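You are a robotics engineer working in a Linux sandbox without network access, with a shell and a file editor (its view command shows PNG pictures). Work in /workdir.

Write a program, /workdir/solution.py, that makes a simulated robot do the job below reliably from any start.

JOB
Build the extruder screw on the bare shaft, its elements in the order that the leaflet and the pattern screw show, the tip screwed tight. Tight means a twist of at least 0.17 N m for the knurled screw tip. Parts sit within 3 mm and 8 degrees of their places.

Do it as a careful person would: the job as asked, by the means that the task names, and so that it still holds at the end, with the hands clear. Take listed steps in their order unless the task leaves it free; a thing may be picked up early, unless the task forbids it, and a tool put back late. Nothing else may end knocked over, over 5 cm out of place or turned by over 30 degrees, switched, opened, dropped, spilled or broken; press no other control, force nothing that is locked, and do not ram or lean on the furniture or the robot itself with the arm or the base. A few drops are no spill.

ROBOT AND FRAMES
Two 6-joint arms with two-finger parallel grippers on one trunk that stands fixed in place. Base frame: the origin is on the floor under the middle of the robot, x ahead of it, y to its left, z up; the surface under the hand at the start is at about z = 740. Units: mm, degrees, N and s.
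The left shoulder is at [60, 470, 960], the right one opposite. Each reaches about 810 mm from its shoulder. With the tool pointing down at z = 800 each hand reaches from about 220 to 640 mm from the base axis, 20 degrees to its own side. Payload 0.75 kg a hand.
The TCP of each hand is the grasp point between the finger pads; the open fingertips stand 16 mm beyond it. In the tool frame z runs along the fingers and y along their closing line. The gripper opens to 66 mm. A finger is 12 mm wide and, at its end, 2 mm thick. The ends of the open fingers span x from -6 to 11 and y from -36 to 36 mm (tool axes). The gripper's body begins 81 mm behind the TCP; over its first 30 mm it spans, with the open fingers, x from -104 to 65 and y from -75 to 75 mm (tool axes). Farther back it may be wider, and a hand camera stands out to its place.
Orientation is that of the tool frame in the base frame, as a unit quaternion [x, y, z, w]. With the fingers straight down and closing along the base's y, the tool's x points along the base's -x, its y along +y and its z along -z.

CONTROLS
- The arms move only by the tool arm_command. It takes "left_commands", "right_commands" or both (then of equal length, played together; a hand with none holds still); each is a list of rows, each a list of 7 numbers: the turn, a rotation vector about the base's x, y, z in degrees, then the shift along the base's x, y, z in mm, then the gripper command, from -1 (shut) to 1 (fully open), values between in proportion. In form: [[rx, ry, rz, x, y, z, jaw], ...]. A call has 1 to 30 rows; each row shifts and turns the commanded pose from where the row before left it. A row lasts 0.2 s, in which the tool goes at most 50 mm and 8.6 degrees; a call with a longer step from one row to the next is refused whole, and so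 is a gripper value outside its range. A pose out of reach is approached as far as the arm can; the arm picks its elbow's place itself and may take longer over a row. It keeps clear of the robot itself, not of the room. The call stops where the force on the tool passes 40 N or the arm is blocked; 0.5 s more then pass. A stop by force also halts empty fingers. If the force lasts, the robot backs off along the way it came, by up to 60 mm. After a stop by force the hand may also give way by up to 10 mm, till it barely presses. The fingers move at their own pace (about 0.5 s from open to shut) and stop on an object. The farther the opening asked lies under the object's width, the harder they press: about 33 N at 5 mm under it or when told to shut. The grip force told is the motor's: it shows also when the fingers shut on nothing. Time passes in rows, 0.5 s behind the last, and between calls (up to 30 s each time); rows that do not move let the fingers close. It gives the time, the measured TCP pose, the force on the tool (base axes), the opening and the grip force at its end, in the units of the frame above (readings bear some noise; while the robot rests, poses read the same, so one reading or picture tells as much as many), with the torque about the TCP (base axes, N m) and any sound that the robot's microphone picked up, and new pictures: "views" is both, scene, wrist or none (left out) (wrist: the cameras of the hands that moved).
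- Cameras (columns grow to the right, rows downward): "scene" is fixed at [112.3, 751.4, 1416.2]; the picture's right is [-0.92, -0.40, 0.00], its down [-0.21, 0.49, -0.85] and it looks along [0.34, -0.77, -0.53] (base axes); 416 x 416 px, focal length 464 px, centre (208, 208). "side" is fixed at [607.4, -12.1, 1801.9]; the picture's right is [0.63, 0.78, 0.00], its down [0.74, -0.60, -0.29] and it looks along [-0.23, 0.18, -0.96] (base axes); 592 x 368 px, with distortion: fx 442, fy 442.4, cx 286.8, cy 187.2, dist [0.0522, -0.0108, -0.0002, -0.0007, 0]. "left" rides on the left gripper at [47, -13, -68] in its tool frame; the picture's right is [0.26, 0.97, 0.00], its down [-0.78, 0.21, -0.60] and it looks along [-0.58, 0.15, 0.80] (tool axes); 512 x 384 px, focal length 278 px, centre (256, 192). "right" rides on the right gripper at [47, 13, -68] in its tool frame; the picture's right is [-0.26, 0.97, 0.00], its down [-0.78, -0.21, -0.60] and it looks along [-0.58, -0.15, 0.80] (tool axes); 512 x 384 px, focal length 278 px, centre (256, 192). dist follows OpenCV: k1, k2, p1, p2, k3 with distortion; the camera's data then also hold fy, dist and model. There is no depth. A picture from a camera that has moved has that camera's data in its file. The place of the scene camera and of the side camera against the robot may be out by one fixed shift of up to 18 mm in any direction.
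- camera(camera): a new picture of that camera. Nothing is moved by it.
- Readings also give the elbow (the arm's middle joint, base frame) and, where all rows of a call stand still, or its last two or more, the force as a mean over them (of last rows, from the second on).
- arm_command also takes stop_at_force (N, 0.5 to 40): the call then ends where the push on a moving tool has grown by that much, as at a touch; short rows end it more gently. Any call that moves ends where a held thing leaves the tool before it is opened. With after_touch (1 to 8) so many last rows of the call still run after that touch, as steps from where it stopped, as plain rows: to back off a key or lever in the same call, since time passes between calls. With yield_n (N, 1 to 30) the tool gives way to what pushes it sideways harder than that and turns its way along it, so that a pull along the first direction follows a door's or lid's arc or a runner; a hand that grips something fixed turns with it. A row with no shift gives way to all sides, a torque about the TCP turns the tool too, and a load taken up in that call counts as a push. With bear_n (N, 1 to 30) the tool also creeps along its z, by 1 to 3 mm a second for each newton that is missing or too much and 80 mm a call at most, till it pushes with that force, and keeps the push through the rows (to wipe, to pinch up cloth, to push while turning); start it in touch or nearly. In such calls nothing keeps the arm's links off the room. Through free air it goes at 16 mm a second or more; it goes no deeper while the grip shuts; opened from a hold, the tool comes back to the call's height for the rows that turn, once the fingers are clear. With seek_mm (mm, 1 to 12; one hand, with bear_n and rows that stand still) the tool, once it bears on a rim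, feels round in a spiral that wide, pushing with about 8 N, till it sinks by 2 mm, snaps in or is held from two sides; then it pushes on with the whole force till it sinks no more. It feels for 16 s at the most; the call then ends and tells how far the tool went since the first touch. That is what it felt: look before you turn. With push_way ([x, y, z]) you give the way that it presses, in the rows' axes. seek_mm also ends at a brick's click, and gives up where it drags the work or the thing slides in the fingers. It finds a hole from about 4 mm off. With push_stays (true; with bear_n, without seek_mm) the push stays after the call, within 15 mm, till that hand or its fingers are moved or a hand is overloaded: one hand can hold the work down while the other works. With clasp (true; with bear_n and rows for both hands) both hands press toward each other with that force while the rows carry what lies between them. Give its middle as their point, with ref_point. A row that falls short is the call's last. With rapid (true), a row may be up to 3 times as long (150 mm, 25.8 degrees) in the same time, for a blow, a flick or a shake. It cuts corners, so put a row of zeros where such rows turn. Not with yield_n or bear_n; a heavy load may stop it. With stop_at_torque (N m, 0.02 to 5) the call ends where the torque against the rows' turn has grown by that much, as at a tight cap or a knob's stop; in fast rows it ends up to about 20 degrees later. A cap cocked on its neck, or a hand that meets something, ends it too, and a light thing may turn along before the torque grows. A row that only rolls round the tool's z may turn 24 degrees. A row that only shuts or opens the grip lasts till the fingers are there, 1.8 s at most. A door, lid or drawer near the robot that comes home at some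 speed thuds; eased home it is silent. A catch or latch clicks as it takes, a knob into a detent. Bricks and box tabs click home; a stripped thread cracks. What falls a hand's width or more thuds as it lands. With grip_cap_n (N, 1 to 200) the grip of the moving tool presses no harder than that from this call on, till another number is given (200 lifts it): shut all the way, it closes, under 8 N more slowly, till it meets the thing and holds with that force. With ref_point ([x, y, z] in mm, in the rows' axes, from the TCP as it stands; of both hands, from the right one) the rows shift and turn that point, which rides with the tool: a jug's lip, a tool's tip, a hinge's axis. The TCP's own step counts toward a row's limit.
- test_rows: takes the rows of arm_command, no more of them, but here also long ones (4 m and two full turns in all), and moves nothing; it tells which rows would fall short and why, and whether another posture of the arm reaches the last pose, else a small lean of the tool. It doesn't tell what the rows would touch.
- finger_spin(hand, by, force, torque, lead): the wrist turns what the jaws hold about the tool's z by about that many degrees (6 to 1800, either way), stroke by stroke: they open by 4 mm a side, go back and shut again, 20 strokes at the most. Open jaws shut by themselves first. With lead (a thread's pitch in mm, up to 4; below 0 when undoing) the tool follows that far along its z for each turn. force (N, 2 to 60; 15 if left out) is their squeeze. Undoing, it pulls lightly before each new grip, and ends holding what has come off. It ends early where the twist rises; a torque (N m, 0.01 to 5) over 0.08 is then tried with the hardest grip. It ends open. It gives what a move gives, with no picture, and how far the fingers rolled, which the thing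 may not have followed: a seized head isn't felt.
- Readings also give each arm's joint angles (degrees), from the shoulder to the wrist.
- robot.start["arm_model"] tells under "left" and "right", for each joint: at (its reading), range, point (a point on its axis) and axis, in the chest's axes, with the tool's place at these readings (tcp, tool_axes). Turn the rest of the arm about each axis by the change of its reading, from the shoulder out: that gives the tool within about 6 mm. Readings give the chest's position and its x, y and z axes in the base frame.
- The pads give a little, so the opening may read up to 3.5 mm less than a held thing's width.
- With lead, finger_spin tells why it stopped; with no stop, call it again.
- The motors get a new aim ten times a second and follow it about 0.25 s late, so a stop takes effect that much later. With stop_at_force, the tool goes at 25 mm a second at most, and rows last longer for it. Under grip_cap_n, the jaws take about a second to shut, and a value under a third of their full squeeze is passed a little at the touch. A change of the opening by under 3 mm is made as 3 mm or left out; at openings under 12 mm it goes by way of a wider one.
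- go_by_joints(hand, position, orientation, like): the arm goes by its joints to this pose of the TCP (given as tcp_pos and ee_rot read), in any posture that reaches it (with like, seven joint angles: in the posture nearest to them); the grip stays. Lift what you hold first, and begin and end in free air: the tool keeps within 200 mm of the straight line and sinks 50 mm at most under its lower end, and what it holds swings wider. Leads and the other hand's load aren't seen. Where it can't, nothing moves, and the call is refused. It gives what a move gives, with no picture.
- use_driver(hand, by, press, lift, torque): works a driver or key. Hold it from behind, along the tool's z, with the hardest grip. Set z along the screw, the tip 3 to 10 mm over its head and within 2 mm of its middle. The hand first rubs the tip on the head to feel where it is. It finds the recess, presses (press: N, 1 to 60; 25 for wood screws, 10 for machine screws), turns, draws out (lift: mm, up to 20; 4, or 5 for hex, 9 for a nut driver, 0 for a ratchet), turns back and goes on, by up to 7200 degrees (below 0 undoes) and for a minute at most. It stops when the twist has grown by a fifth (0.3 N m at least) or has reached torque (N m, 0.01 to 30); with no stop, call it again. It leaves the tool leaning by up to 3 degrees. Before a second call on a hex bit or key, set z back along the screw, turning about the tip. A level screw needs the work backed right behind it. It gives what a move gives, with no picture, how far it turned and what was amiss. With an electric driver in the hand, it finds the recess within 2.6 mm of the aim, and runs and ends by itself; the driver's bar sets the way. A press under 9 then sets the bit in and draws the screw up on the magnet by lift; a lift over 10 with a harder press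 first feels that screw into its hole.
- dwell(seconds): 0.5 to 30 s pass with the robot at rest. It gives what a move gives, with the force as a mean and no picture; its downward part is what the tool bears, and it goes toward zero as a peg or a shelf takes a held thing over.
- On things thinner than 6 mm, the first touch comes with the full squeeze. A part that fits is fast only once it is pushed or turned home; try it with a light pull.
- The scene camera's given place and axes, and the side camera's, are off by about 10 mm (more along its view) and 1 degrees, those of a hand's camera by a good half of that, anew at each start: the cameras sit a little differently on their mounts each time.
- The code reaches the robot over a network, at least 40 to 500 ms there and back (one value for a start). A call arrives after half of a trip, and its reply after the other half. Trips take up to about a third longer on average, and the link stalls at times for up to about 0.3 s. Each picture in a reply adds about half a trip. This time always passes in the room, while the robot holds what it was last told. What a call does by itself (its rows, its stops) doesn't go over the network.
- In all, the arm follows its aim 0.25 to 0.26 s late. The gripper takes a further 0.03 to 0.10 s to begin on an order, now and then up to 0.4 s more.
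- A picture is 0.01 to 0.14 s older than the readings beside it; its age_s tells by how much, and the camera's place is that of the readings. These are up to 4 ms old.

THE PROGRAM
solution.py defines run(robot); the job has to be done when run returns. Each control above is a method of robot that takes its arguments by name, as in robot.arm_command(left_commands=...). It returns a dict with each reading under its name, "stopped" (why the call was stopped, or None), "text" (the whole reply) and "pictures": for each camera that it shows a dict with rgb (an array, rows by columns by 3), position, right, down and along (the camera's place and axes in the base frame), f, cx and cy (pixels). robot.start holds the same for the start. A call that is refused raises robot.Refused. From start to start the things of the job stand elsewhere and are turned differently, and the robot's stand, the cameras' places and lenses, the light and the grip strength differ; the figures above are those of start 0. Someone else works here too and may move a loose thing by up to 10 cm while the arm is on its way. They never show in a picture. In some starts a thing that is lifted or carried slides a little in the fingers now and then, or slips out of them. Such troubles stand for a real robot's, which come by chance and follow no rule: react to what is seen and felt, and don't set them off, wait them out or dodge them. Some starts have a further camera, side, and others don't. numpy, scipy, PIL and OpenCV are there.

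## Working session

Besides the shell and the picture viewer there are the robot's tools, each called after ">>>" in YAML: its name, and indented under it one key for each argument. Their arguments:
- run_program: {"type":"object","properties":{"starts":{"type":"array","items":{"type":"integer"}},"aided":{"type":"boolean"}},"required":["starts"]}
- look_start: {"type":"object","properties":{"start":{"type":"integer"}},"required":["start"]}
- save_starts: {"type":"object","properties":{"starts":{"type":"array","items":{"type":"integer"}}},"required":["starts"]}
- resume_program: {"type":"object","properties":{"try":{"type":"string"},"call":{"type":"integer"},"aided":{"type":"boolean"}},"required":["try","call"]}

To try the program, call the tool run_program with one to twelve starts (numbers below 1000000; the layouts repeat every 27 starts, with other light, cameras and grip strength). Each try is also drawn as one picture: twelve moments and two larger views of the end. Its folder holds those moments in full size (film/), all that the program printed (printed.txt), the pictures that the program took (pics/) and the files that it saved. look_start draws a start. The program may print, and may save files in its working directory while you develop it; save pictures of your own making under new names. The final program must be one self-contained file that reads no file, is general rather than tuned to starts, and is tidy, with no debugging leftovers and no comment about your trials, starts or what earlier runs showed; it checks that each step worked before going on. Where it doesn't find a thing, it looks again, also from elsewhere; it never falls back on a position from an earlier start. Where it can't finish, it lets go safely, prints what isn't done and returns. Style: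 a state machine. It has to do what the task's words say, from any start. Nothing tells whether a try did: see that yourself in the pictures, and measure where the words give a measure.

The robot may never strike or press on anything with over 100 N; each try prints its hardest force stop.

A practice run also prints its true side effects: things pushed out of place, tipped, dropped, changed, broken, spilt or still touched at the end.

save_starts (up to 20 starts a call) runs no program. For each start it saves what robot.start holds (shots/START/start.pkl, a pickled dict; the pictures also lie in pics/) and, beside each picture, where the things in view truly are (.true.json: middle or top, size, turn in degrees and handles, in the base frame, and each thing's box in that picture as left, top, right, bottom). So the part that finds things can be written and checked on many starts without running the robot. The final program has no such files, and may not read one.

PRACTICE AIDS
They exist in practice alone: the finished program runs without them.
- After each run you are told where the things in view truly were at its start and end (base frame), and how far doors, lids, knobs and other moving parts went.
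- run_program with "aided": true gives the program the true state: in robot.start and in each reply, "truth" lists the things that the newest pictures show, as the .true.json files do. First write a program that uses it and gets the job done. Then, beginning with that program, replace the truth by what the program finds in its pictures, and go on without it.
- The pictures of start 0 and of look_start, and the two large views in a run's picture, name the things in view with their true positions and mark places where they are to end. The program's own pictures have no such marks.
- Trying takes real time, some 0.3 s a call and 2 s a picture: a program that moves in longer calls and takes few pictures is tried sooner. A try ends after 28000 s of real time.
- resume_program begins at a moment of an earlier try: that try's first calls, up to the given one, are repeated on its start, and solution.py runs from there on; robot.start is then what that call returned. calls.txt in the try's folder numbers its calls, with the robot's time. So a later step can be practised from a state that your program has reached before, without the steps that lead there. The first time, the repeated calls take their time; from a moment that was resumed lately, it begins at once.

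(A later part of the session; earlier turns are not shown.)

```bash
cd /workdir; cat src/a_geometry.py src/d_view.py src/f_shapes.py
```

```text
"""Build the extruder screw on the bare shaft and screw its tip tight.

Both hand cameras survey the bench and calibrate the arms on what they see. Each part is then looked
at closely, picked up, measured in the fingers and threaded on the shaft; the tip is turned home in
strokes until the fingers slip on it. Lengths are in mm, angles in degrees.
"""
import contextlib
import heapq

import cv2
import numpy as np
from scipy.spatial.transform import Rotation

ORDER = ("feed", "feed", "metering", "kneading", "kneading", "reverse", "feed", "metering", "mixer", "metering",
         "metering")
SEARCH_RADIUS = 480.0
TABLE = 740.0
COLLAR_TOP = TABLE + 24
FLATS_TOP = TABLE + 221
SHAFT_TOP = TABLE + 226
STUD_TOP = TABLE + 236
UP = np.array([0.0, 0.0, 1.0])
RAD = np.pi / 180


class Trouble(Exception):
    """A step did not work; the state machine decides how to go on."""


class NoView(Trouble):
    """No hand camera can be brought to see a place."""


# ---------------------------------------------------------------- geometry

def norm(v):
    return np.linalg.norm(v, axis=-1)


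def unit(v):
    return v / np.maximum(norm(v), 1e-12)[..., None]


def wrap(angle, period=360):
    return (angle + period / 2) % period - period / 2


def turn(vector):
    return Rotation.from_rotvec(np.array(vector, float) * RAD).as_matrix()


def turn_of(matrix):
    return Rotation.from_matrix(matrix).as_rotvec() / RAD


def about(axis, angle):
    """Rotation matrices about a coordinate axis, for any array of angles."""
    angle = np.asarray(angle, float) * RAD
    i, j = (axis + 1) % 3, (axis + 2) % 3
    matrix = np.zeros(angle.shape + (3, 3))
    matrix[..., axis, axis] = 1
    matrix[..., i, i] = matrix[..., j, j] = np.cos(angle)
    matrix[..., j, i] = np.sin(angle)
    matrix[..., i, j] = -np.sin(angle)
    return matrix


def ry(angle):
    return about(1, angle)


def rz(angle):
    return about(2, angle)


def transposed(matrix):
    return np.swapaxes(matrix, -1, -2)


def apply(matrix, vector):
    return (matrix @ np.asarray(vector, float)[..., None])[..., 0]


def heading(vector):
    return np.arctan2(vector[..., 1], vector[..., 0]) / RAD


def straightened(axes, direction):
    """The axes, turned as little as may be to have their z along a direction."""
    normal = np.cross(axes[:, 2], unit(direction))
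    return turn(unit(normal) * np.arctan2(norm(normal), axes[:, 2] @ unit(direction)) / RAD) @ axes


def hand_attitude(azimuth, lean):
    """The fingers point down, leaning toward the azimuth; a positive lean lowers the camera's side."""
    return rz(azimuth) @ ry(180 - np.asarray(lean, float))


class Linkage:
    """Closed-form kinematics of one arm, with waist and rolls counted anticlockwise."""

    LOW = np.array([-120.0, -90, 28, -105, 14, -166])
    HIGH = np.array([120.0, 68, 165, 105, 119, 166])

    def __init__(self, model, chest):
        moving = [0, 1, 3, 4, 5, 6]
        points = np.array(model["point"])[moving] + chest
        way = np.sign(model["axis"][0][2])
        self.signs = np.array([way, 1, 1, way, 1, way])
        at = np.array(model["at"])[moving] * self.signs
        self.shoulder = points[1]
        self.upper = (rz(at[0]) @ ry(at[1])).T @ (points[2] - points[1]) * [1, 0, 1]
        self.fore = norm(points[4] - points[2])
        self.hand = norm(np.array(model["tcp"]) + chest - points[4])

    def links(self, q):
        """Elbow, wrist and the frames of waist, forearm, wrist and tool."""
        waist = rz(q[..., 0])
        fore = waist @ ry(q[..., 1] + q[..., 2])
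        roll = fore @ rz(q[..., 3])
        tool = roll @ ry(q[..., 4]) @ rz(q[..., 5])
        elbow = self.shoulder + waist @ ry(q[..., 1]) @ self.upper
        return elbow, elbow + self.fore * fore[..., 2], waist, fore, roll, tool

    def pose(self, q):
        _, wrist, _, _, _, tool = self.links(q)
        return tool, wrist + self.hand * tool[..., 2]

    def axes(self, q):
        """Direction of each joint's axis and a point on it."""
        elbow, wrist, waist, fore, roll, tool = self.links(q)
        return (np.array([UP, waist[:, 1], waist[:, 1], fore[:, 2], roll[:, 1], tool[:, 2]]),
                np.array([self.shoulder, self.shoulder, elbow, wrist, wrist, wrist]))

    def joints(self, tool, tcp):
        """Elbow-up joint angles; a pose out of reach gives a stretched elbow."""
        reach = tcp - self.hand * tool[..., 2] - self.shoulder
        far, upper = norm(reach), norm(self.upper)
        rise = np.arcsin(reach[..., 2] / far) / RAD

        def corner(near, opposite):
            return np.arccos(np.clip((near ** 2 + far ** 2 - opposite ** 2) / (2 * near * far), -1, 1)) / RAD

        waist = heading(reach)
        shoulder = np.arctan2(self.upper[2], self.upper[0]) / RAD - rise - corner(upper, self.fore)
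        pitch = 90 - rise + corner(self.fore, upper)
        rest = transposed(rz(waist) @ ry(pitch)) @ tool
        return np.stack([waist, shoulder, pitch - shoulder, heading(rest[..., 2]),
                         np.arccos(np.clip(rest[..., 2, 2], -1, 1)) / RAD,
                         np.arctan2(rest[..., 2, 1], -rest[..., 2, 0]) / RAD], -1)

    def slack(self, q):
        """Degrees left to the nearest working limit of a joint."""
        return np.minimum(q - self.LOW, self.HIGH - q).min(-1)


# ---------------------------------------------------------------- pictures

class View:
    """One picture with its edge maps and the camera pose that is believed for it."""

    WAYS = 12

    def __init__(self, picture, arm=None):
        self.arm = arm
        self.read, self.gap = (arm.read.copy(), arm.gap) if arm else (None, None)
        self.picture, self.rgb = picture, picture["rgb"]
        self.height, self.width = self.rgb.shape[:2]
        self.focal = picture["f"]
        self.centre = np.array([picture["cx"], picture["cy"]]) - 0.5
        self.axes, self.eye = np.eye(3), np.zeros(3)
        self.shade = cv2.GaussianBlur(np.log(self.rgb.astype(np.float32) + 18), (0, 0), 0.7)
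        self.slope_x = cv2.Scharr(self.shade, -1, 1, 0) / 32
        self.slope_y = cv2.Scharr(self.shade, -1, 0, 1) / 32
        self.open = np.zeros((self.height, self.width), np.float32)
        self.open[2:-2, 2:-2] = 1
        self.maps = None

    def locate(self):
        """Take the camera's pose from the arm's present calibration."""
        self.axes, self.eye = self.arm.camera(self.arm.true_of(self.read))
        return self

    def project(self, points):
        local = (points - self.eye) @ self.axes
        return local[..., :2] / np.maximum(local[..., 2:], 1.0) * self.focal + self.centre

    def ray(self, pixels):
        flat = (np.asarray(pixels, float) - self.centre) / self.focal
        return np.concatenate([flat, np.ones_like(flat[..., :1])], -1) @ self.axes.T

    def on_level(self, pixels, z):
        ray = self.ray(pixels)
        return self.eye + ray * (z - self.eye[2]) / np.minimum(ray[..., 2:], -1e-3)

    def scale(self, point):
        """Pixels per millimetre at a point."""
        return self.focal / np.maximum((point - self.eye) @ self.axes[:, 2], 1.0)

    @staticmethod
    def sample(image, pixels):
        if not pixels.size:
            return np.zeros(pixels.shape[:-1] + image.shape[2:])
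        grid = np.clip(pixels, -9, 9999).astype(np.float32).reshape(-1, 1, 2)
        parts = [cv2.remap(image, grid[i:i + 30000], None, cv2.INTER_LINEAR) for i in range(0, len(grid), 30000)]
        return np.concatenate(parts).reshape(pixels.shape[:-1] + image.shape[2:])

    def shows(self, points):
        return self.sample(self.open, self.project(points)) > 0.99

    def edge_maps(self):
        """For each direction, how much more of an edge each pixel is than its surroundings."""
        if self.maps is None:
            total = (self.slope_x ** 2 + self.slope_y ** 2).mean(-1) + 1e-9
            self.maps = []
            for angle in np.arange(self.WAYS, dtype=np.float32) * np.float32(np.pi / self.WAYS):
                power = ((self.slope_x * np.cos(angle) + self.slope_y * np.sin(angle)) ** 2).mean(-1)
                edge = np.sqrt(power) / (np.sqrt(power) + 0.025) * (power / total) ** 2
                self.maps.append((edge - cv2.blur(edge, (9, 9))) * self.open)
        return self.maps

    def search(self, pixels, normals, reach):
        """The best shift of an outline within a reach in pixels, and its score."""
        maps = self.edge_maps()
        ways = np.rint(heading(normals) / 180 * self.WAYS).astype(int) % self.WAYS
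        score = np.zeros((2 * reach + 1, 2 * reach + 1), np.float32)
        for (u, v), way in zip((np.rint(pixels).astype(int) - reach).tolist(), ways.tolist()):
            u0, v0 = max(u, 0), max(v, 0)
            u1, v1 = min(u + 2 * reach + 1, self.width), min(v + 2 * reach + 1, self.height)
            if u1 > u0 and v1 > v0:
                score[v0 - v:v1 - v, u0 - u:u1 - u] += maps[way][v0:v1, u0:u1]
        v, u = np.unravel_index(score.argmax(), score.shape)
        return np.array([u, v], float) - reach, score[v, u] / max(len(pixels), 1)

    def match(self, pixels, normals, reach):
        """For each outline point: the offset to the best edge along its normal, and that edge's weight."""
        steps = np.arange(-reach - 0.5, reach + 0.51, 0.5)
        grid = pixels[:, None] + normals[:, None] * steps[:, None]
        slope_x, slope_y = self.sample(self.slope_x, grid), self.sample(self.slope_y, grid)
        nx, ny = normals[:, None, :1], normals[:, None, 1:]
        across = np.sqrt(((slope_x * nx + slope_y * ny) ** 2).mean(-1))
        along = ((slope_x * ny - slope_y * nx) ** 2).mean(-1)[:, 1:-1]
        mid = across[:, 1:-1]
        peak = (mid >= across[:, :-2]) & (mid > across[:, 2:]) & (self.sample(self.open, grid)[:, 1:-1] > 0.99)
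        weight = mid / (mid + 0.025) * (mid ** 2 / (mid ** 2 + along + 1e-9)) ** 3 * peak
        best = (weight * np.exp(-(steps[1:-1] / reach) ** 2)).argmax(1)
        row = np.arange(len(best))
        low, top, high = across[row, best], across[row, best + 1], across[row, best + 2]
        offset = steps[best + 1] + 0.25 * np.clip((low - high) / np.minimum(low - 2 * top + high, -1e-9), -2, 2)
        return offset, weight[row, best]

    def motion(self, points, normals, pivot):
        """Pixels that outline points move along their normals per degree about a pivot and per millimetre."""
        local = (points - self.eye) @ self.axes
        depth = np.maximum(local[:, 2:], 1.0)
        shift = np.c_[normals, -(normals * local[:, :2]).sum(1, keepdims=True) / depth] * self.focal / depth @ self.axes.T
        return np.c_[np.cross(points - pivot, shift) * RAD, shift]

    def line_outline(self, starts, ends, spacing):
        """Points along straight edges, and their normals in the picture."""
        points, normals = [], []
        for start, end in zip(starts, ends):
            count = int(norm(end - start) / spacing) + 2
            points.append(start + (end - start) * np.linspace(0.1, 0.9, count)[:, None])
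            normals.append(np.tile(unit((np.cross(end - start, start - self.eye) @ self.axes)[:2]), (count, 1)))
        return np.vstack(points), np.vstack(normals)


# ---------------------------------------------------------------- shapes, and fitting them to edges

class Wire:
    """Straight edges; each is seen only from the side that its normal points to."""

    def __init__(self, edges, spacing):
        points, tangents, faces = [], [], []
        for start, end, face in np.array(edges, float):
            count = int(norm(end - start) / spacing) + 1
            points.append(start + (end - start) * (np.arange(count)[:, None] + 0.5) / count)
            tangents.append(np.tile(unit(end - start), (count, 1)))
            faces.append(np.tile(face, (count, 1)))
        self.points, self.tangents, self.faces = np.vstack(points), np.vstack(tangents), np.vstack(faces)

    def edges(self, eye):
        rays = unit(self.points - eye)
        seen = (self.faces * rays).sum(1) < -0.12
        return self.points[seen], unit(np.cross(self.tangents, rays))[seen]


def frame_edges(corners, face=UP):
    return [(a, b, face) for a, b in zip(corners, np.roll(corners, -1, 0))]


class Solid:
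    """A stack of slices (bottom, top, radius by angle and height, rims) along z, with a bore or none."""

    def __init__(self, slices, bore=None, around=72, rise=1.5):
        self.bottom, self.top = slices[0][0], slices[-1][1]
        degrees, levels = np.arange(360) * RAD, np.arange(self.bottom + 0.125, self.top, 0.25)
        self.radii = np.zeros((len(levels), 360))
        self.hole = bore(degrees, 0) - 0.6 if bore else np.full(360, -1.0)
        self.skins, rims = [], []
        angles = np.arange(around)[None] * 360 / around * RAD
        for bottom, top, radius, ends in slices:
            within = (levels >= bottom) & (levels < top)
            self.radii[within] = radius(degrees[None], levels[within, None])
            count = int(np.clip((top - bottom) / rise, 2, 40))
            z = bottom + (np.arange(count)[:, None] + 0.5) * (top - bottom) / count
            round_way = self.ring(radius, angles + 0.01, z) - self.ring(radius, angles - 0.01, z)
            up_way = self.ring(radius, angles, z + 0.02) - self.ring(radius, angles, z - 0.02)
            self.skins.append((self.ring(radius, angles, z), unit(np.cross(round_way, up_way))))
            rims += [self.rim(radius, z) for z, drawn in zip((bottom, top), ends) if drawn]
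        if bore:
            rims += [self.rim(bore, z) for z in (self.bottom, self.top)]
        self.rims, self.tangents = (np.vstack(part) for part in zip(*rims))

    @staticmethod
    def ring(radius, angle, z):
        r = radius(angle, z) + 0 * (angle + z)
        return np.stack([r * np.cos(angle), r * np.sin(angle), z + 0 * r], -1)

    def rim(self, radius, z):
        fine = self.ring(radius, np.arange(721) * 0.5 * RAD, z)
        run = np.r_[0, np.cumsum(norm(np.diff(fine, axis=0)))]
        count = int(np.clip(run[-1] / 0.9, 12, 80))
        at = np.searchsorted(run, (np.arange(count) + 0.5) * run[-1] / count).clip(1, len(fine) - 2)
        return fine[at], unit(fine[at + 1] - fine[at - 1])

    def contains(self, points):
        level = np.floor((points[..., 2] - self.bottom) * 4).astype(int)
        angle = np.rint(heading(points)).astype(int) % 360
        r = np.hypot(points[..., 0], points[..., 1])
        outer = self.radii[level.clip(0, len(self.radii) - 1), angle]
        return (level >= 0) & (level < len(self.radii)) & (r < outer - 0.25) & (r > self.hole[angle] + 0.25)

    def edges(self, eye):
        """Rims and silhouettes seen from a point, with their normals across the line of sight."""
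        points, normals = [self.rims], [unit(np.cross(self.tangents, self.rims - eye))]
        for skin, faces in self.skins:
            facing = (faces * unit(skin - eye)).sum(-1)
            for axis in (0, 1):
                other = np.roll(facing, -1, axis)
                turns = facing * other < 0
                turns[-1] &= axis == 1
                share = (facing[turns] / (facing[turns] - other[turns]))[:, None]
                points.append(skin[turns] * (1 - share) + np.roll(skin, -1, axis)[turns] * share)
                normals.append(unit(faces[turns] * (1 - share) + np.roll(faces, -1, axis)[turns] * share))
        points, normals = np.vstack(points), np.vstack(normals)
        sight = points[:, None] + unit(eye - points)[:, None] * np.geomspace(0.6, 36, 22)[:, None]
        seen = ~self.contains(sight).any(1)
        return points[seen], normals[seen]


def lobes(angle, outer=12.95, root=8.1):
    """The two-lobed, self-wiping cross-section of the screw."""
    flank = 2 * np.arccos((outer + root) / (2 * outer))
    along = np.clip(np.pi / 4 + flank / 2 - np.abs(wrap(angle, np.pi)), 0, flank)
    return np.sqrt((outer + root) ** 2 - (outer * np.sin(along)) ** 2) - outer * np.cos(along)


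def flatted(radius, half_width):
    return lambda angle, z: np.minimum(radius, half_width / np.maximum(np.abs(np.sin(angle)), 1e-6))


def profile(*points):
    """A round slice through points (height, radius)."""
    return lambda angle, z: np.interp(z, *zip(*points))


def flighted(height, hand):
    return Solid([(-height / 2, height / 2, lambda angle, z: lobes(angle - hand * np.pi * (z / height + 0.5)), (1, 1))],
                 BORE, rise=height / 14)


def teeth(angle, z):
    return np.interp(np.abs(wrap(angle / RAD, 45)), [6.5, 13], [12.7, 8.8])


BORE = flatted(6.5, 5.2)
HEIGHTS = {"feed": 24, "metering": 16, "kneading": 20, "reverse": 12, "mixer": 14, "tip": 29}
SHAPES = {
    "feed": flighted(24, 1),
    "metering": flighted(16, 1),
    "reverse": flighted(12, -1),
    "kneading": Solid([(4 * i - 10, 4 * i - 6, lambda angle, z, i=i: lobes(angle - i * np.pi / 4, 12.7, 8.0), (1, 1))
                       for i in range(5)], BORE),
    "mixer": Solid([(-7, -2, teeth, (1, 1)), (-2, 2, profile((0, 8.8)), (0, 0)), (2, 7, teeth, (1, 1))],
                   BORE, around=144, rise=2.5),
    "tip": Solid([(-14.5, -14.4, profile((0, 2.9)), (1, 0)), (-14.5, -1.1, profile((-14.5, 11.7), (-13.9, 12.3)), (1, 1)),
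                  (-1.1, 14.4, profile((-1.1, 12.3), (4.5, 10.4), (10.5, 6.6), (14.4, 1.5)), (0, 0))], rise=1.0),
}
PLATE_CORNERS = np.array([(-35, -40, 0), (35, -40, 0), (35, 40, 0), (-35, 40, 0)], float)
PLATE = Wire(frame_edges(PLATE_CORNERS)
             + [(a - 10 * UP, b - 10 * UP, unit(a + b)) for a, b, _ in frame_edges(PLATE_CORNERS)]
             + frame_edges(PLATE_CORNERS * [0.2, 0.65, 1] - [26, 0, 0]), 2.5)
SHEET_LEAN = 62


def on_sheet(*points):
    """Points of the leaflet, given as (to the right, upward along the sheet) from the middle of its foot."""
    return np.array([(up * np.cos(SHEET_LEAN * RAD), -right, up * np.sin(SHEET_LEAN * RAD)) for right, up in points])


SHEET_FACE = ry(-SHEET_LEAN)[:, 2]
SHEET_CORNERS = on_sheet((-210, 0), (210, 0), (210, 299), (-210, 299))
SHEET_PANEL = on_sheet((113, 9), (193, 9), (193, 80), (113, 80))
SHEET = Wire(frame_edges(SHEET_CORNERS, SHEET_FACE) + 3 * frame_edges(SHEET_PANEL, SHEET_FACE)
             + [(*on_sheet((right, 6), (right, 271)), SHEET_FACE) for right in (-101, 0, 101)]
             + [(*on_sheet((-202, up), (202, up)), SHEET_FACE) for up in (96, 185)], 7)


def bare_shaft(stack_top):
    """The part of the shaft that stands out of the stack, about the top of its stud."""
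    def section(angle, z):
        return np.minimum(flatted(5.45, 4.0)(angle + np.pi / 2, z), np.interp(z, [-16, -13], [5.45, 2.6]))

    low = stack_top + 2 - STUD_TOP
    slices = [(max(low, -13), -1, profile((0, 3.0)), (0, 1)), (-1, 0, profile((-1, 3.0), (0, 2.0)), (0, 1))]
    if low < -18:
        slices = [(max(low, -70), -16, section, (0, 1)), (-16, -13, section, (0, 0))] + slices
    return Solid(slices, rise=1.3)


class Fit:
    """A shape's pose in a view, with what the edges tell about it: rows @ (turn, shift) = values."""

    def __init__(self, view, shape, axes, place):
        self.view, self.shape, self.axes, self.place = view, shape, axes, np.array(place, float)
        self.score, self.seen = 0.0, 0.0
        self.rows, self.values = np.zeros((6, 6)), np.zeros(6)

    def outline(self):
        """The shape's edge points that the view could show, their pixels and their normals."""
        view = self.view
        points, normals = self.shape.edges((view.eye - self.place) @ self.axes)
        points = points @ self.axes.T + self.place
        shown = view.shows(points)
        self.seen = shown.mean()
        points, normals = points[shown], normals[shown] @ self.axes.T @ view.axes
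        return points, view.project(points), unit(normals[:, :2])

    def search(self, reach, level=True):
        """Shift the shape by up to so many millimetres, on its level or across the view."""
        view = self.view
        points, pixels, normals = self.outline()
        if len(points) >= 12:
            scale = view.scale(self.place)
            shift, self.score = view.search(pixels, normals, int(min(reach * scale, 45)) + 1)
            aim = view.project(self.place) + shift
            self.place = view.on_level(aim, self.place[2]) if level else view.eye + view.ray(aim) * view.focal / scale
        return self

    def refine(self, spread, reaches=(3, 2.5, 2, 1.5, 1.5), frame=np.eye(3)):
        """Move the shape onto the edges; spread is how freely it may turn and shift in the frame's axes."""
        view, axes, place = self.view, self.axes, self.place
        basis = np.kron(np.eye(2), frame) * spread
        change = np.zeros(6)
        for reach in reaches:
            points, pixels, normals = self.outline()
            if len(points) < 12:
                self.score = 0.0
                return self
            offset, weight = view.match(pixels, normals, reach)
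            self.score = (weight * np.exp(-(offset / 1.2) ** 2)).mean()
            weight = weight / (1 + (offset / (0.4 * reach)) ** 2) * min(1, 120 / len(points))
            motion = view.motion(points, normals, self.place)
            information, pull = motion.T * weight @ motion, motion.T @ (weight * offset)
            step = np.linalg.solve(basis.T @ information @ basis + np.eye(6), basis.T @ pull - change)
            change += step
            self.axes, self.place = turn((basis @ change)[:3]) @ axes, place + (basis @ change)[3:]
        self.rows = np.linalg.cholesky(information + 1e-7 * np.eye(6)).T
        self.values = np.linalg.solve(self.rows.T, pull - information @ basis @ step)
        return self
```

```bash
cd /workdir; cat src/i_parts.py src/k_bench.py
```

```text
# ---------------------------------------------------------------- finding the loose parts

CELL = 2.0
BENCH_GRID = np.stack(np.meshgrid(np.arange(150, 850, CELL), np.arange(-800, 800, CELL), [TABLE + 10], indexing="ij"), -1)[:, :, 0]


def disc_mean(image, outer, inner=0.0):
    reach = int(outer / CELL)
    radius = np.hypot(*np.mgrid[-reach:reach + 1, -reach:reach + 1]) * CELL
    kernel = ((radius <= outer) & (radius >= inner)).astype(np.float32)
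    return cv2.filter2D(image.astype(np.float32), -1, kernel / kernel.sum(), borderType=cv2.BORDER_CONSTANT)


def well_seen(view, points, mask):
    """Which points a view shows from near enough and steeply enough."""
    away = points - view.eye
    return (view.sample(mask, view.project(points)) > 0.99) & (norm(away) < 640) & (-away[..., 2] > 0.5 * norm(away))


def bench_maps(view, mask):
    """Maps of the bench from one view: where it is seen, where it is plain, and where a small thing stands."""
    pixels = view.project(BENCH_GRID)
    valid = well_seen(view, BENCH_GRID, mask)
    products = np.stack([(a * b).mean(-1) for a, b in ((view.slope_x, view.slope_x), (view.slope_y, view.slope_y),
                                                       (view.slope_x, view.slope_y))], -1)
    power = products[..., :1] + products[..., 1:2]
    products /= power + 16 * max(np.median(power[view.open > 0]), 1.6e-5)
    products = view.sample(cv2.GaussianBlur(products, (0, 0), 1.5), pixels) * valid[..., None]
    tint = view.sample(view.shade, pixels) - np.log(bench_white(view) + 18)
    plain = valid & (products[..., :2].sum(-1) < 0.35) & (tint.mean(-1) > -0.55) & (np.ptp(tint, axis=-1) < 0.12)

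    def crossed(mean):
        return mean[..., 0] + mean[..., 1] - np.hypot(mean[..., 0] - mean[..., 1], 2 * mean[..., 2])

    around = np.maximum(disc_mean(valid, 34, 24), 0.01)
    spot = crossed(disc_mean(products, 16)) - crossed(disc_mean(products, 34, 24)) / around
    calm = np.clip(disc_mean(plain, 34, 24) / around / 0.3, 0, 1)
    return (disc_mean(valid, 16) > 0.85) & (around > 0.35), plain, spot * calm


def find_spots(maps):
    """Places where the views agree on a small thing, the clearest first."""
    seen = sum(valid.astype(np.float32) for valid, _ in maps)
    spot = cv2.GaussianBlur(sum(valid * spot for valid, spot in maps) / np.maximum(seen, 1), (0, 0), 1.5)
    peaks = (spot == cv2.dilate(spot, np.ones((15, 15), np.uint8))) & (spot > 0.14)
    return sorted(zip(BENCH_GRID[peaks], spot[peaks]), key=lambda found: -found[1])


def lies(axes):
    return abs(axes[2, 2]) < 0.5


def pitch_of(axes):
    """The angle from upright in which a part rests: it stands, lies level or, being the tip, lies on its cone."""
    return (112 if axes[2, 2] < -0.19 else 90) if lies(axes) else 0


def yaw_of(axes):
    """Which way a standing part's bore is long, or which way a lying part's axis points."""
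    return heading(axes[:, 2 if lies(axes) else 0])


def resting_place(kind, axes, place):
    return np.r_[place[:2], TABLE + {0: HEIGHTS[kind] / 2, 90: 12.3, 112: 11.0}[pitch_of(axes)]]


def resting_axes(kind, pitch):
    period = {"tip": 1, "mixer": 45}.get(kind, 180)
    if not pitch:
        return [rz(yaw) for yaw in range(0, period, 9)]
    return [rz(yaw) @ ry(pitch) @ rz(roll) for yaw in range(0, 360 if kind == "tip" else 180, 12)
            for roll in range(0, period, period // 6 + 8)]


def fit_part(view, kind, attitudes, place, reach):
    """The best fit of a part that rests on the bench near a place, in about one of these attitudes."""
    fits = sorted((Fit(view, SHAPES[kind], axes, resting_place(kind, axes, place)).search(reach)
                   for axes in attitudes), key=lambda fit: -fit.score)
    return max((fit.refine([8 if lies(fit.axes) else 0.5, 0.5, 5, 2, 2, 1.5], frame=rz(yaw_of(fit.axes)))
                for fit in fits[:4]), key=lambda fit: fit.score * (fit.seen > 0.6))


def kinds_of_colour(colour):
    """Brass and copper stand out from the grey kinds; the colour is relative to the bench's."""
    red, green, blue = np.asarray(colour) + 0.01
    if red < 1.6 * blue:
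        return "feed", "metering", "mixer", "tip"
    return ("reverse",) if red > 1.62 * green else ("kneading",)


def likeness(kind, fit):
    """How well a fitted shape's edges and the colour inside them go with a kind in its usual posture."""
    view = fit.view
    inside = np.vstack([skin.reshape(-1, 3) for skin, _ in fit.shape.skins])[::7] * 0.7 @ fit.axes.T + fit.place
    colour = np.median(view.sample(view.rgb, view.project(inside)), axis=0) / bench_white(view)
    seldom = pitch_of(fit.axes) != (90 if kind == "tip" else 0)
    return fit.score * (fit.seen > 0.6) - 0.15 * (kind not in kinds_of_colour(colour)) - 0.06 * seldom


def guesses(view, place):
    """The best fit near a place for each kind, standing and lying; a first round finds the part's middle."""
    for reach in (24, 12):
        found = [(kind, fit_part(view, kind, resting_axes(kind, pitch), place, reach))
                 for kind in SHAPES for pitch in ((0, 90, 112) if kind == "tip" else (0, 90) if reach == 12 else (0,))]
        found.sort(key=lambda guess: -likeness(*guess))
        place = np.median([fit.place for _, fit in found[:3]], axis=0)
    return found


def judge(found, views):
    """The guess that goes best with all views, its likeness, and its lead over other kinds and postures."""
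    rated = [(np.mean([likeness(kind, fit if view is fit.view else fit_part(view, kind, [fit.axes], fit.place, 5))
                       for view in views]), kind, fit) for kind, fit in found]
    value, kind, fit = max(rated, key=lambda guess: guess[0])
    rivals = [rival for rival, name, other in rated if (name, pitch_of(other.axes)) != (kind, pitch_of(fit.axes))]
    return kind, fit, value, value - max(rivals)


def bore_scores(view, axes, place):
    """The mixer's teeth repeat every 45 degrees: how well its bore's edges go with each of the four turns."""
    scores = []
    for yaw in (0, 45, 90, 135):
        points, pixels, normals = Fit(view, SHAPES["mixer"], axes @ rz(yaw), place).outline()
        near = norm(((points - place) @ axes)[:, :2]) < 7.2
        offset, weight = view.match(pixels[near], normals[near], 1.5)
        scores.append((weight * np.exp(-offset ** 2)).sum() / max(near.sum(), 1))
    return np.array(scores)


# ---------------------------------------------------------------- what is known of the bench

class Bench:
    """The two arms and everything they have found; takes the pictures and keeps that knowledge up to date."""

    def __init__(self, robot):
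        self.robot = robot
        self.arms = [Arm(robot, "left"), Arm(robot, "right")]
        self.atlas = Atlas(self.arms)
        self.plates, self.shaft, self.pattern, self.leaflet = [], None, None, None
        self.parts, self.spots, self.stack = [], [], []
        self.surveys, self.maps = [], []
        self.plain = np.zeros(BENCH_GRID.shape[:2])
        self.busy = None
        self.whim, self.chance = 0, np.random.default_rng(0)

    @property
    def stack_top(self):
        return COLLAR_TOP + sum(HEIGHTS[kind] for kind in self.stack)

    @property
    def stud(self):
        return np.r_[self.shaft.place[:2], STUD_TOP]

    def shake(self, shape):
        """Chance additions to ratings; they grow with each setback, so that something else is tried."""
        return self.whim * self.chance.random(shape)

    def room(self, without=None):
        """What the arms have to keep clear of; until the fixtures are known, that is all below their height."""
        if self.leaflet is None:
            return Room(blocks=[(np.array([UP, [-1, 0, 0]]), np.array([TABLE + 278, -230]))])
        balls = [(*part.place[:2], TABLE + 12, 17) for part in self.parts if part is not without]
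        balls += [(*place[:2], TABLE + 12, 17) for place in self.spots]
        normals = np.array([SHEET_FACE, UP, [0, 1, 0], [0, -1, 0]]) @ self.leaflet.axes.T
        blocks = [(normals, normals @ self.leaflet.place + [10, 268, 220, 220])]
        for plate in self.plates:
            normals = np.vstack([plate.axes.T, -plate.axes.T[:2]])
            blocks.append((normals, normals @ plate.place + [35, 40, 0, 35, 40]))
            balls += [(*(plate.place + plate.axes @ corner), 9) for corner in PLATE_CORNERS * 0.81 - 2 * UP]
            balls.append((*plate.place, 20))
        balls += column(self.pattern.place, TABLE + 20, TABLE + 244, 14.5)
        if without is not self.shaft:
            balls += column(self.shaft.place, TABLE + 20, self.stack_top - 6, 14.5)
            balls += column(self.shaft.place, min(self.stack_top, STUD_TOP - 4), STUD_TOP - 4, 7.5)
        return Room(balls, blocks, self.shaft.place)

    def park(self, arm):
        """Put an arm up over its own side, out of the other's way."""
        goal = np.array([12.0 * arm.side, -24, 104, 0, 95, 0])
        if np.abs(arm.q - goal).max() > 9:
            arm.travel(self.room(), goal)

    def travel(self, arm, goal):
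        if self.busy is not arm:
            self.park(self.arms[arm is self.arms[0]])
            self.busy = arm
        arm.travel(self.room(), goal)

    def picture(self, arm):
        arm.send([np.zeros(6)])
        view = View(self.robot.camera(camera=arm.name)["pictures"][arm.name], arm).locate()
        hide_fingers(view)
        return view

    def viewpoints(self, arm, target, distances, leans=(-40, -25, -10, 5, 20)):
        """Postures that have the target in the clear part of the picture, and their lines of sight."""
        azimuth, lean, distance = (a.ravel() for a in np.meshgrid(np.arange(0, 360, 15), leans, distances))
        tool = hand_attitude(azimuth, lean)
        sight = tool @ unit(np.array([-0.28, 0.1 * arm.side, 0.96]))
        q = arm.linkage.joints(tool, target - distance[:, None] * sight - tool @ arm.lens[1])
        good = arm.linkage.slack(q) > 4
        room = self.room()
        good[good] = arm.leeway(room, q[good], 66) > 24
        others = room.balls[np.hypot(*(room.balls[:, :2] - target[:2]).T) > 48]
        offsets = others[:, :3] - target
        along = np.clip(-sight @ offsets.T, 0, distance[:, None])
        good &= (norm(offsets + along[..., None] * sight[:, None]) > others[:, 3] + 16).all(1)
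        return q[good], sight[good]

    def look_at(self, target, distances, slant=30.0, arms=None, unlike=(), leans=(-40, -25, -10, 5, 20)):
        """Picture a place from a handy posture, at about this slant and from another side than before."""
        options = []
        for arm in arms or self.arms:
            q, sight = self.viewpoints(arm, target, distances, leans)
            cost = np.abs((q - arm.q) / Arm.SPEED).max(1) + np.abs(np.arccos(-sight[:, 2]) / RAD - slant)
            cost += 12 * (arm is not self.busy) + norm(arm.camera(q)[1] - target) / 4
            cost += 10 * self.shake(len(q))
            for earlier in unlike:
                cost += 60 * np.exp(-(norm(sight - earlier) / 0.35) ** 2)
            options += [(c, arm, posture) for c, posture in zip(cost, q)]
        if not options:
            raise NoView("no arm can get a view of that place")
        _, arm, posture = min(options, key=lambda option: option[0])
        self.travel(arm, posture)
        return self.picture(arm)

    def mask(self, view):
        """Where a view could show the bench itself."""
        mask = view.open.copy()
        for plate in self.plates:
            hide_hull(mask, view, post_points(plate.place, TABLE + 10, TABLE + 256, 17))
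            hide_hull(mask, view, np.vstack([PLATE_CORNERS, PLATE_CORNERS - 9 * UP]) * 1.12 @ plate.axes.T + plate.place)
        rim = np.vstack([np.linspace(a, b, 8) for a, b, _ in frame_edges(SHEET_CORNERS * [1, 1.06, 1.03] - [12, 0, 0])])
        hide_hull(mask, view, rim @ self.leaflet.axes.T + self.leaflet.place)
        return mask

    def sight_fixtures(self, view):
        """Fit the plates and the shaft where they are expected, and say whether the shaft was seen."""
        for plate in self.plates:
            if norm(plate.place - view.eye) < 620 and view.shows(plate.place + PLATE_CORNERS).sum() >= 2:
                fit = Fit(view, PLATE, plate.axes, plate.place).search(6).refine([1, 1, 2, 3, 3, 4])
                if fit.score > 0.45 and fit.seen > 0.55:
                    self.atlas.add(view, plate, fit)
        if "tip" not in self.stack and norm(self.stud - view.eye) < 420 and view.shows(self.stud):
            fit = Fit(view, bare_shaft(self.stack_top), self.shaft.axes, self.stud).search(4, level=False)
            fit.refine([0.6, 0.6, 0.5, 2, 2, 2])
            if fit.score > 0.3 and fit.seen > 0.3:
                self.atlas.add(view, self.shaft, fit, STUD_TOP - self.shaft.place[2])
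                return True
        return False

    def study_plates(self):
        """Calibrate from scratch on the plates in all survey pictures."""
        for arm in self.arms:
            own = [view for view in self.surveys if view.arm is arm]
            if own:
                arm.mount = find_mount(own)[0]
        self.atlas.views, evidence = [], {}
        for view in self.surveys:
            hide_fingers(view.locate())
            fits = sorted((fit_plate(view, centre) for centre in blue_patches(view)), key=lambda fit: -fit.score)
            taken = []
            for fit in fits:
                plate = next((plate for plate in evidence if norm(plate.place - fit.place) < 120),
                             Thing("plate", rz(heading(fit.axes[:, 0])), np.r_[fit.place[:2], TABLE + 10]))
                if fit.score > 0.54 and fit.seen > 0.7 and plate not in taken:
                    taken.append(plate)
                    evidence[plate] = evidence.get(plate, 0) + fit.score - 0.52
                    self.atlas.add(view, plate, fit)
            view.maps = None
        self.atlas.solve(3, tolerance=30)
        self.atlas.solve(2)
        self.plates = sorted((plate for plate in evidence if evidence[plate] > 0.1), key=evidence.get)[:-3:-1]
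        for view in self.surveys:
            view.locate()

    def calibrate(self, arm, count):
        """Picture the plates from postures as unlike each other as may be."""
        places = [plate.place for plate in self.plates]
        for index in range(count):
            targets = places[:1] if index % 2 == 0 else [places[-1], np.mean(places, axis=0)]
            q = np.vstack([self.viewpoints(arm, target, (350, 400, 460, 530))[0] for target in targets])
            used = np.array([arm.read] + [view.read for view in self.surveys if view.arm is arm])
            if len(q):
                self.travel(arm, q[norm((q[:, None] - used) / [12, 15, 20, 20, 20, 70]).min(1).argmax()])
                self.surveys.append(self.picture(arm))

    def tell_plates_apart(self):
        """The pattern screw shows brass and copper above its plate; the bare shaft doesn't."""
        warmth = []
        for plate in self.plates:
            points = plate.place + np.arange(40, 220, 3.0)[:, None] * UP
            shares = []
            for view in self.surveys:
                colour = view.sample(view.rgb, view.project(points[view.shows(points)])) / bench_white(view)
                shares += list(colour[:, 0] > 1.6 * colour[:, 2] + 0.04)
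            warmth.append(np.mean(shares or [0]))
        self.shaft, self.pattern = (self.plates[i] for i in np.argsort(warmth))
        return max(warmth) > 0.06 and min(warmth) < 0.5 * max(warmth)

    def find_leaflet(self, views):
        yaw = heading(self.shaft.axes[:, 0])
        fits = [fit_leaflet(view, centre, yaw) for view in views for centre in blue_patches(view)
                if min(norm(centre - plate.place) for plate in self.plates) > 50]
        fits = [fit for fit in fits if fit.score > 0.45 and fit.seen > 0.25]
        if fits:
            best = max(fits, key=lambda fit: fit.score + 0.3 * fit.seen)
            self.leaflet = Thing("leaflet", rz(heading(best.axes[:, 0])), np.r_[best.place[:2], TABLE])
        return bool(fits)

    def find_station(self):
        """Find the two fixtures and the leaflet from above their height, and calibrate both arms on the way."""
        for x, y in ((430, 40), (560, -120), (400, -150), (560, 220), (330, 250), (330, -400), (560, -400)):
            for arm in self.arms if x == 430 else sorted(self.arms, key=lambda a: (-a.side * y))[:1]:
                self.surveys.append(self.look_at(np.array([x, y, TABLE]), (370, 420, 480, 560), 15, [arm]))
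            if len(self.surveys) >= 4:
                self.study_plates()
                if len(self.plates) == 2:
                    break
        if not self.plates:
            raise Trouble("the fixtures are nowhere to be seen")
        for count in (6, 3, 3):
            for arm in sorted(self.arms, key=lambda a: a is not self.busy):
                if sum(who is arm for who, _, _ in self.atlas.views) < 7 or len(self.plates) < 2:
                    self.calibrate(arm, count)
            self.study_plates()
        if len(self.plates) < 2 or not self.tell_plates_apart():
            raise Trouble("the bare shaft and the pattern screw can't be made out")
        self.atlas.views = []
        for view in self.surveys:
            self.sight_fixtures(view)
            view.maps = None
        self.atlas.solve()
        found = self.find_leaflet([view.locate() for view in self.surveys])
        for aside in (0, 150, -150, 300, -300):
            if not found:
                target = self.shaft.place + self.shaft.axes @ [240, aside, 30]
                self.surveys.append(self.look_at(target, (400, 480, 560, 640), 40, leans=(5, 20, 30)))
                found = self.find_leaflet(self.surveys[-1:])
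        if not found:
            raise Trouble("the leaflet is nowhere to be seen")
        for view in self.surveys:
            self.chart(view)
        self.surveys = []

    def chart(self, view):
        valid, plain, spot = bench_maps(view, self.mask(view))
        self.maps.append((valid, spot))
        self.plain += valid * np.where(plain, 1, -1)

    def unknown_spots(self, least):
        """Places where the maps show a small thing that is no known part."""
        known = [part.place for part in self.parts]
        return [place for place, promise in find_spots(self.maps)
                if promise > least and norm(place - self.shaft.place) < SEARCH_RADIUS
                and all(norm(place - other) > 24 for other in known)]

    def cover(self, centre, radius, times, wanted):
        """Picture the bench round a place until it is all seen so many times, or enough new spots are."""
        cells = BENCH_GRID[::12, ::12]
        missing = (norm(cells - centre) < radius) * times - sum(valid[::12, ::12] for valid, _ in self.maps)
        missing = np.maximum(missing, 0) * (cells[..., 0] > SLAB_FRONT + 15)
        missing[((cells - self.leaflet.place) @ self.leaflet.axes)[..., 0] > -15] = 0
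        for plate in self.plates:
            missing[norm(cells - plate.place) < 65] = 0
        for _ in range(14):
            if missing.sum() < 6 or (self.maps and len(self.unknown_spots(0.36)) >= wanted):
                break
            crowd = cv2.GaussianBlur(missing.astype(np.float32), (0, 0), 3.5) * (missing > 0)
            target = cells[np.unravel_index(crowd.argmax(), crowd.shape)]
            missing[norm(cells - target) < 50] -= 1
            try:
                view = self.look_at(target, (340, 420, 500), 12)
            except NoView:
                missing[norm(cells - target) < 90] = 0
                continue
            self.sight_fixtures(view)
            self.chart(view)
            missing = np.maximum(missing - self.maps[-1][0][::12, ::12], 0)

    def inspect(self, place):
        """Look closely at a place, from more sides while in doubt, and enter the part that is there."""
        views, found = [], []
        for count in range(1, 5):
            views.append(self.look_at(place, (150, 190, 240), 35, unlike=[unit(place - view.eye) for view in views]))
            self.sight_fixtures(views[-1])
            found += guesses(views[-1], place)[:6]
            kind, fit, value, lead = judge(found, views)
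            note("inspect", place, kind, pitch_of(fit.axes), round(value, 2), round(lead, 2), fit.place)
            if value < min(0.12 + 0.06 * count, 0.28):
                return
            if value > 0.46 - 0.04 * count and lead > 0.13 - 0.03 * count:
                break
            place = fit.place
        else:
            return
        axes = rz(yaw_of(fit.axes)) @ ry(pitch_of(fit.axes))
        axes = axes @ rz(heading(axes.T @ fit.axes[:, 0]))
        part = Thing(kind, axes, resting_place(kind, axes, fit.place))
        self.parts = [other for other in self.parts if norm(other.place - part.place) > 20] + [part]
        if kind == "mixer" and not lies(axes):
            fit = self.find_bore(part, fit)
        self.atlas.add(fit.view, part, fit)
        self.atlas.solve(1)

    def find_bore(self, mixer, fit):
        """Look into the mixer's bore from above until it is plain which way it is long."""
        scores, sights = bore_scores(fit.view, fit.axes, fit.place), []
        for _ in range(3):
            view = self.look_at(mixer.place, (120, 150, 190), 5, unlike=sights, leans=(-35, -25, -15, 0))
            sights.append(unit(mixer.place - view.eye))
            again = fit_part(view, "mixer", [mixer.axes], mixer.place, 8)
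            if again.score > 0.35:
                fit = again
                scores += bore_scores(view, fit.axes, fit.place)
            note("bore", scores)
            if np.diff(np.sort(scores))[-1] > 0.15:
                break
        mixer.axes = mixer.axes @ rz(45 * scores.argmax())
        return Fit(fit.view, fit.shape, fit.axes @ rz(45 * scores.argmax()), fit.place).refine([0.5, 0.5, 2, 1, 1, 1])

    def sight_part(self, view, part):
        """Fit a part where it is expected, and say whether it is still there."""
        fit = fit_part(view, part.kind, [part.axes], part.place, 5)
        note("sight", part.kind, round(fit.score, 2), round(fit.seen, 2), fit.place - part.place, turn_of(fit.axes @ part.axes.T))
        if fit.score < 0.25 or norm((fit.place - part.place)[:2]) > 6:
            return False
        self.atlas.add(view, part, fit)
        self.atlas.solve(1)
        return True

    def free_places(self, part):
        """Plain places of the bench for setting a part down: near it, and where both arms reach well."""
        cells = BENCH_GRID[::5, ::5][disc_mean(self.plain > 0, 28)[::5, ::5] > 0.97]
        room = self.room(part)
        apart = norm(cells[:, None, :2] - room.balls[:, :2]) - room.balls[:, 3]
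        cells = cells[(apart.min(1) > 38) & (room.to_blocks(cells) > 60)]
        places = [part.place]
        from_shoulders = np.max([norm(cells - arm.linkage.shoulder) for arm in self.arms], axis=0)
        for cost, count in ((norm(cells - part.place), 5), (from_shoulders, 15)):
            for cell in cells[np.argsort(cost)]:
                if len(places) < count and norm(cell - places).min() > 40:
                    places.append(cell)
        return places
```

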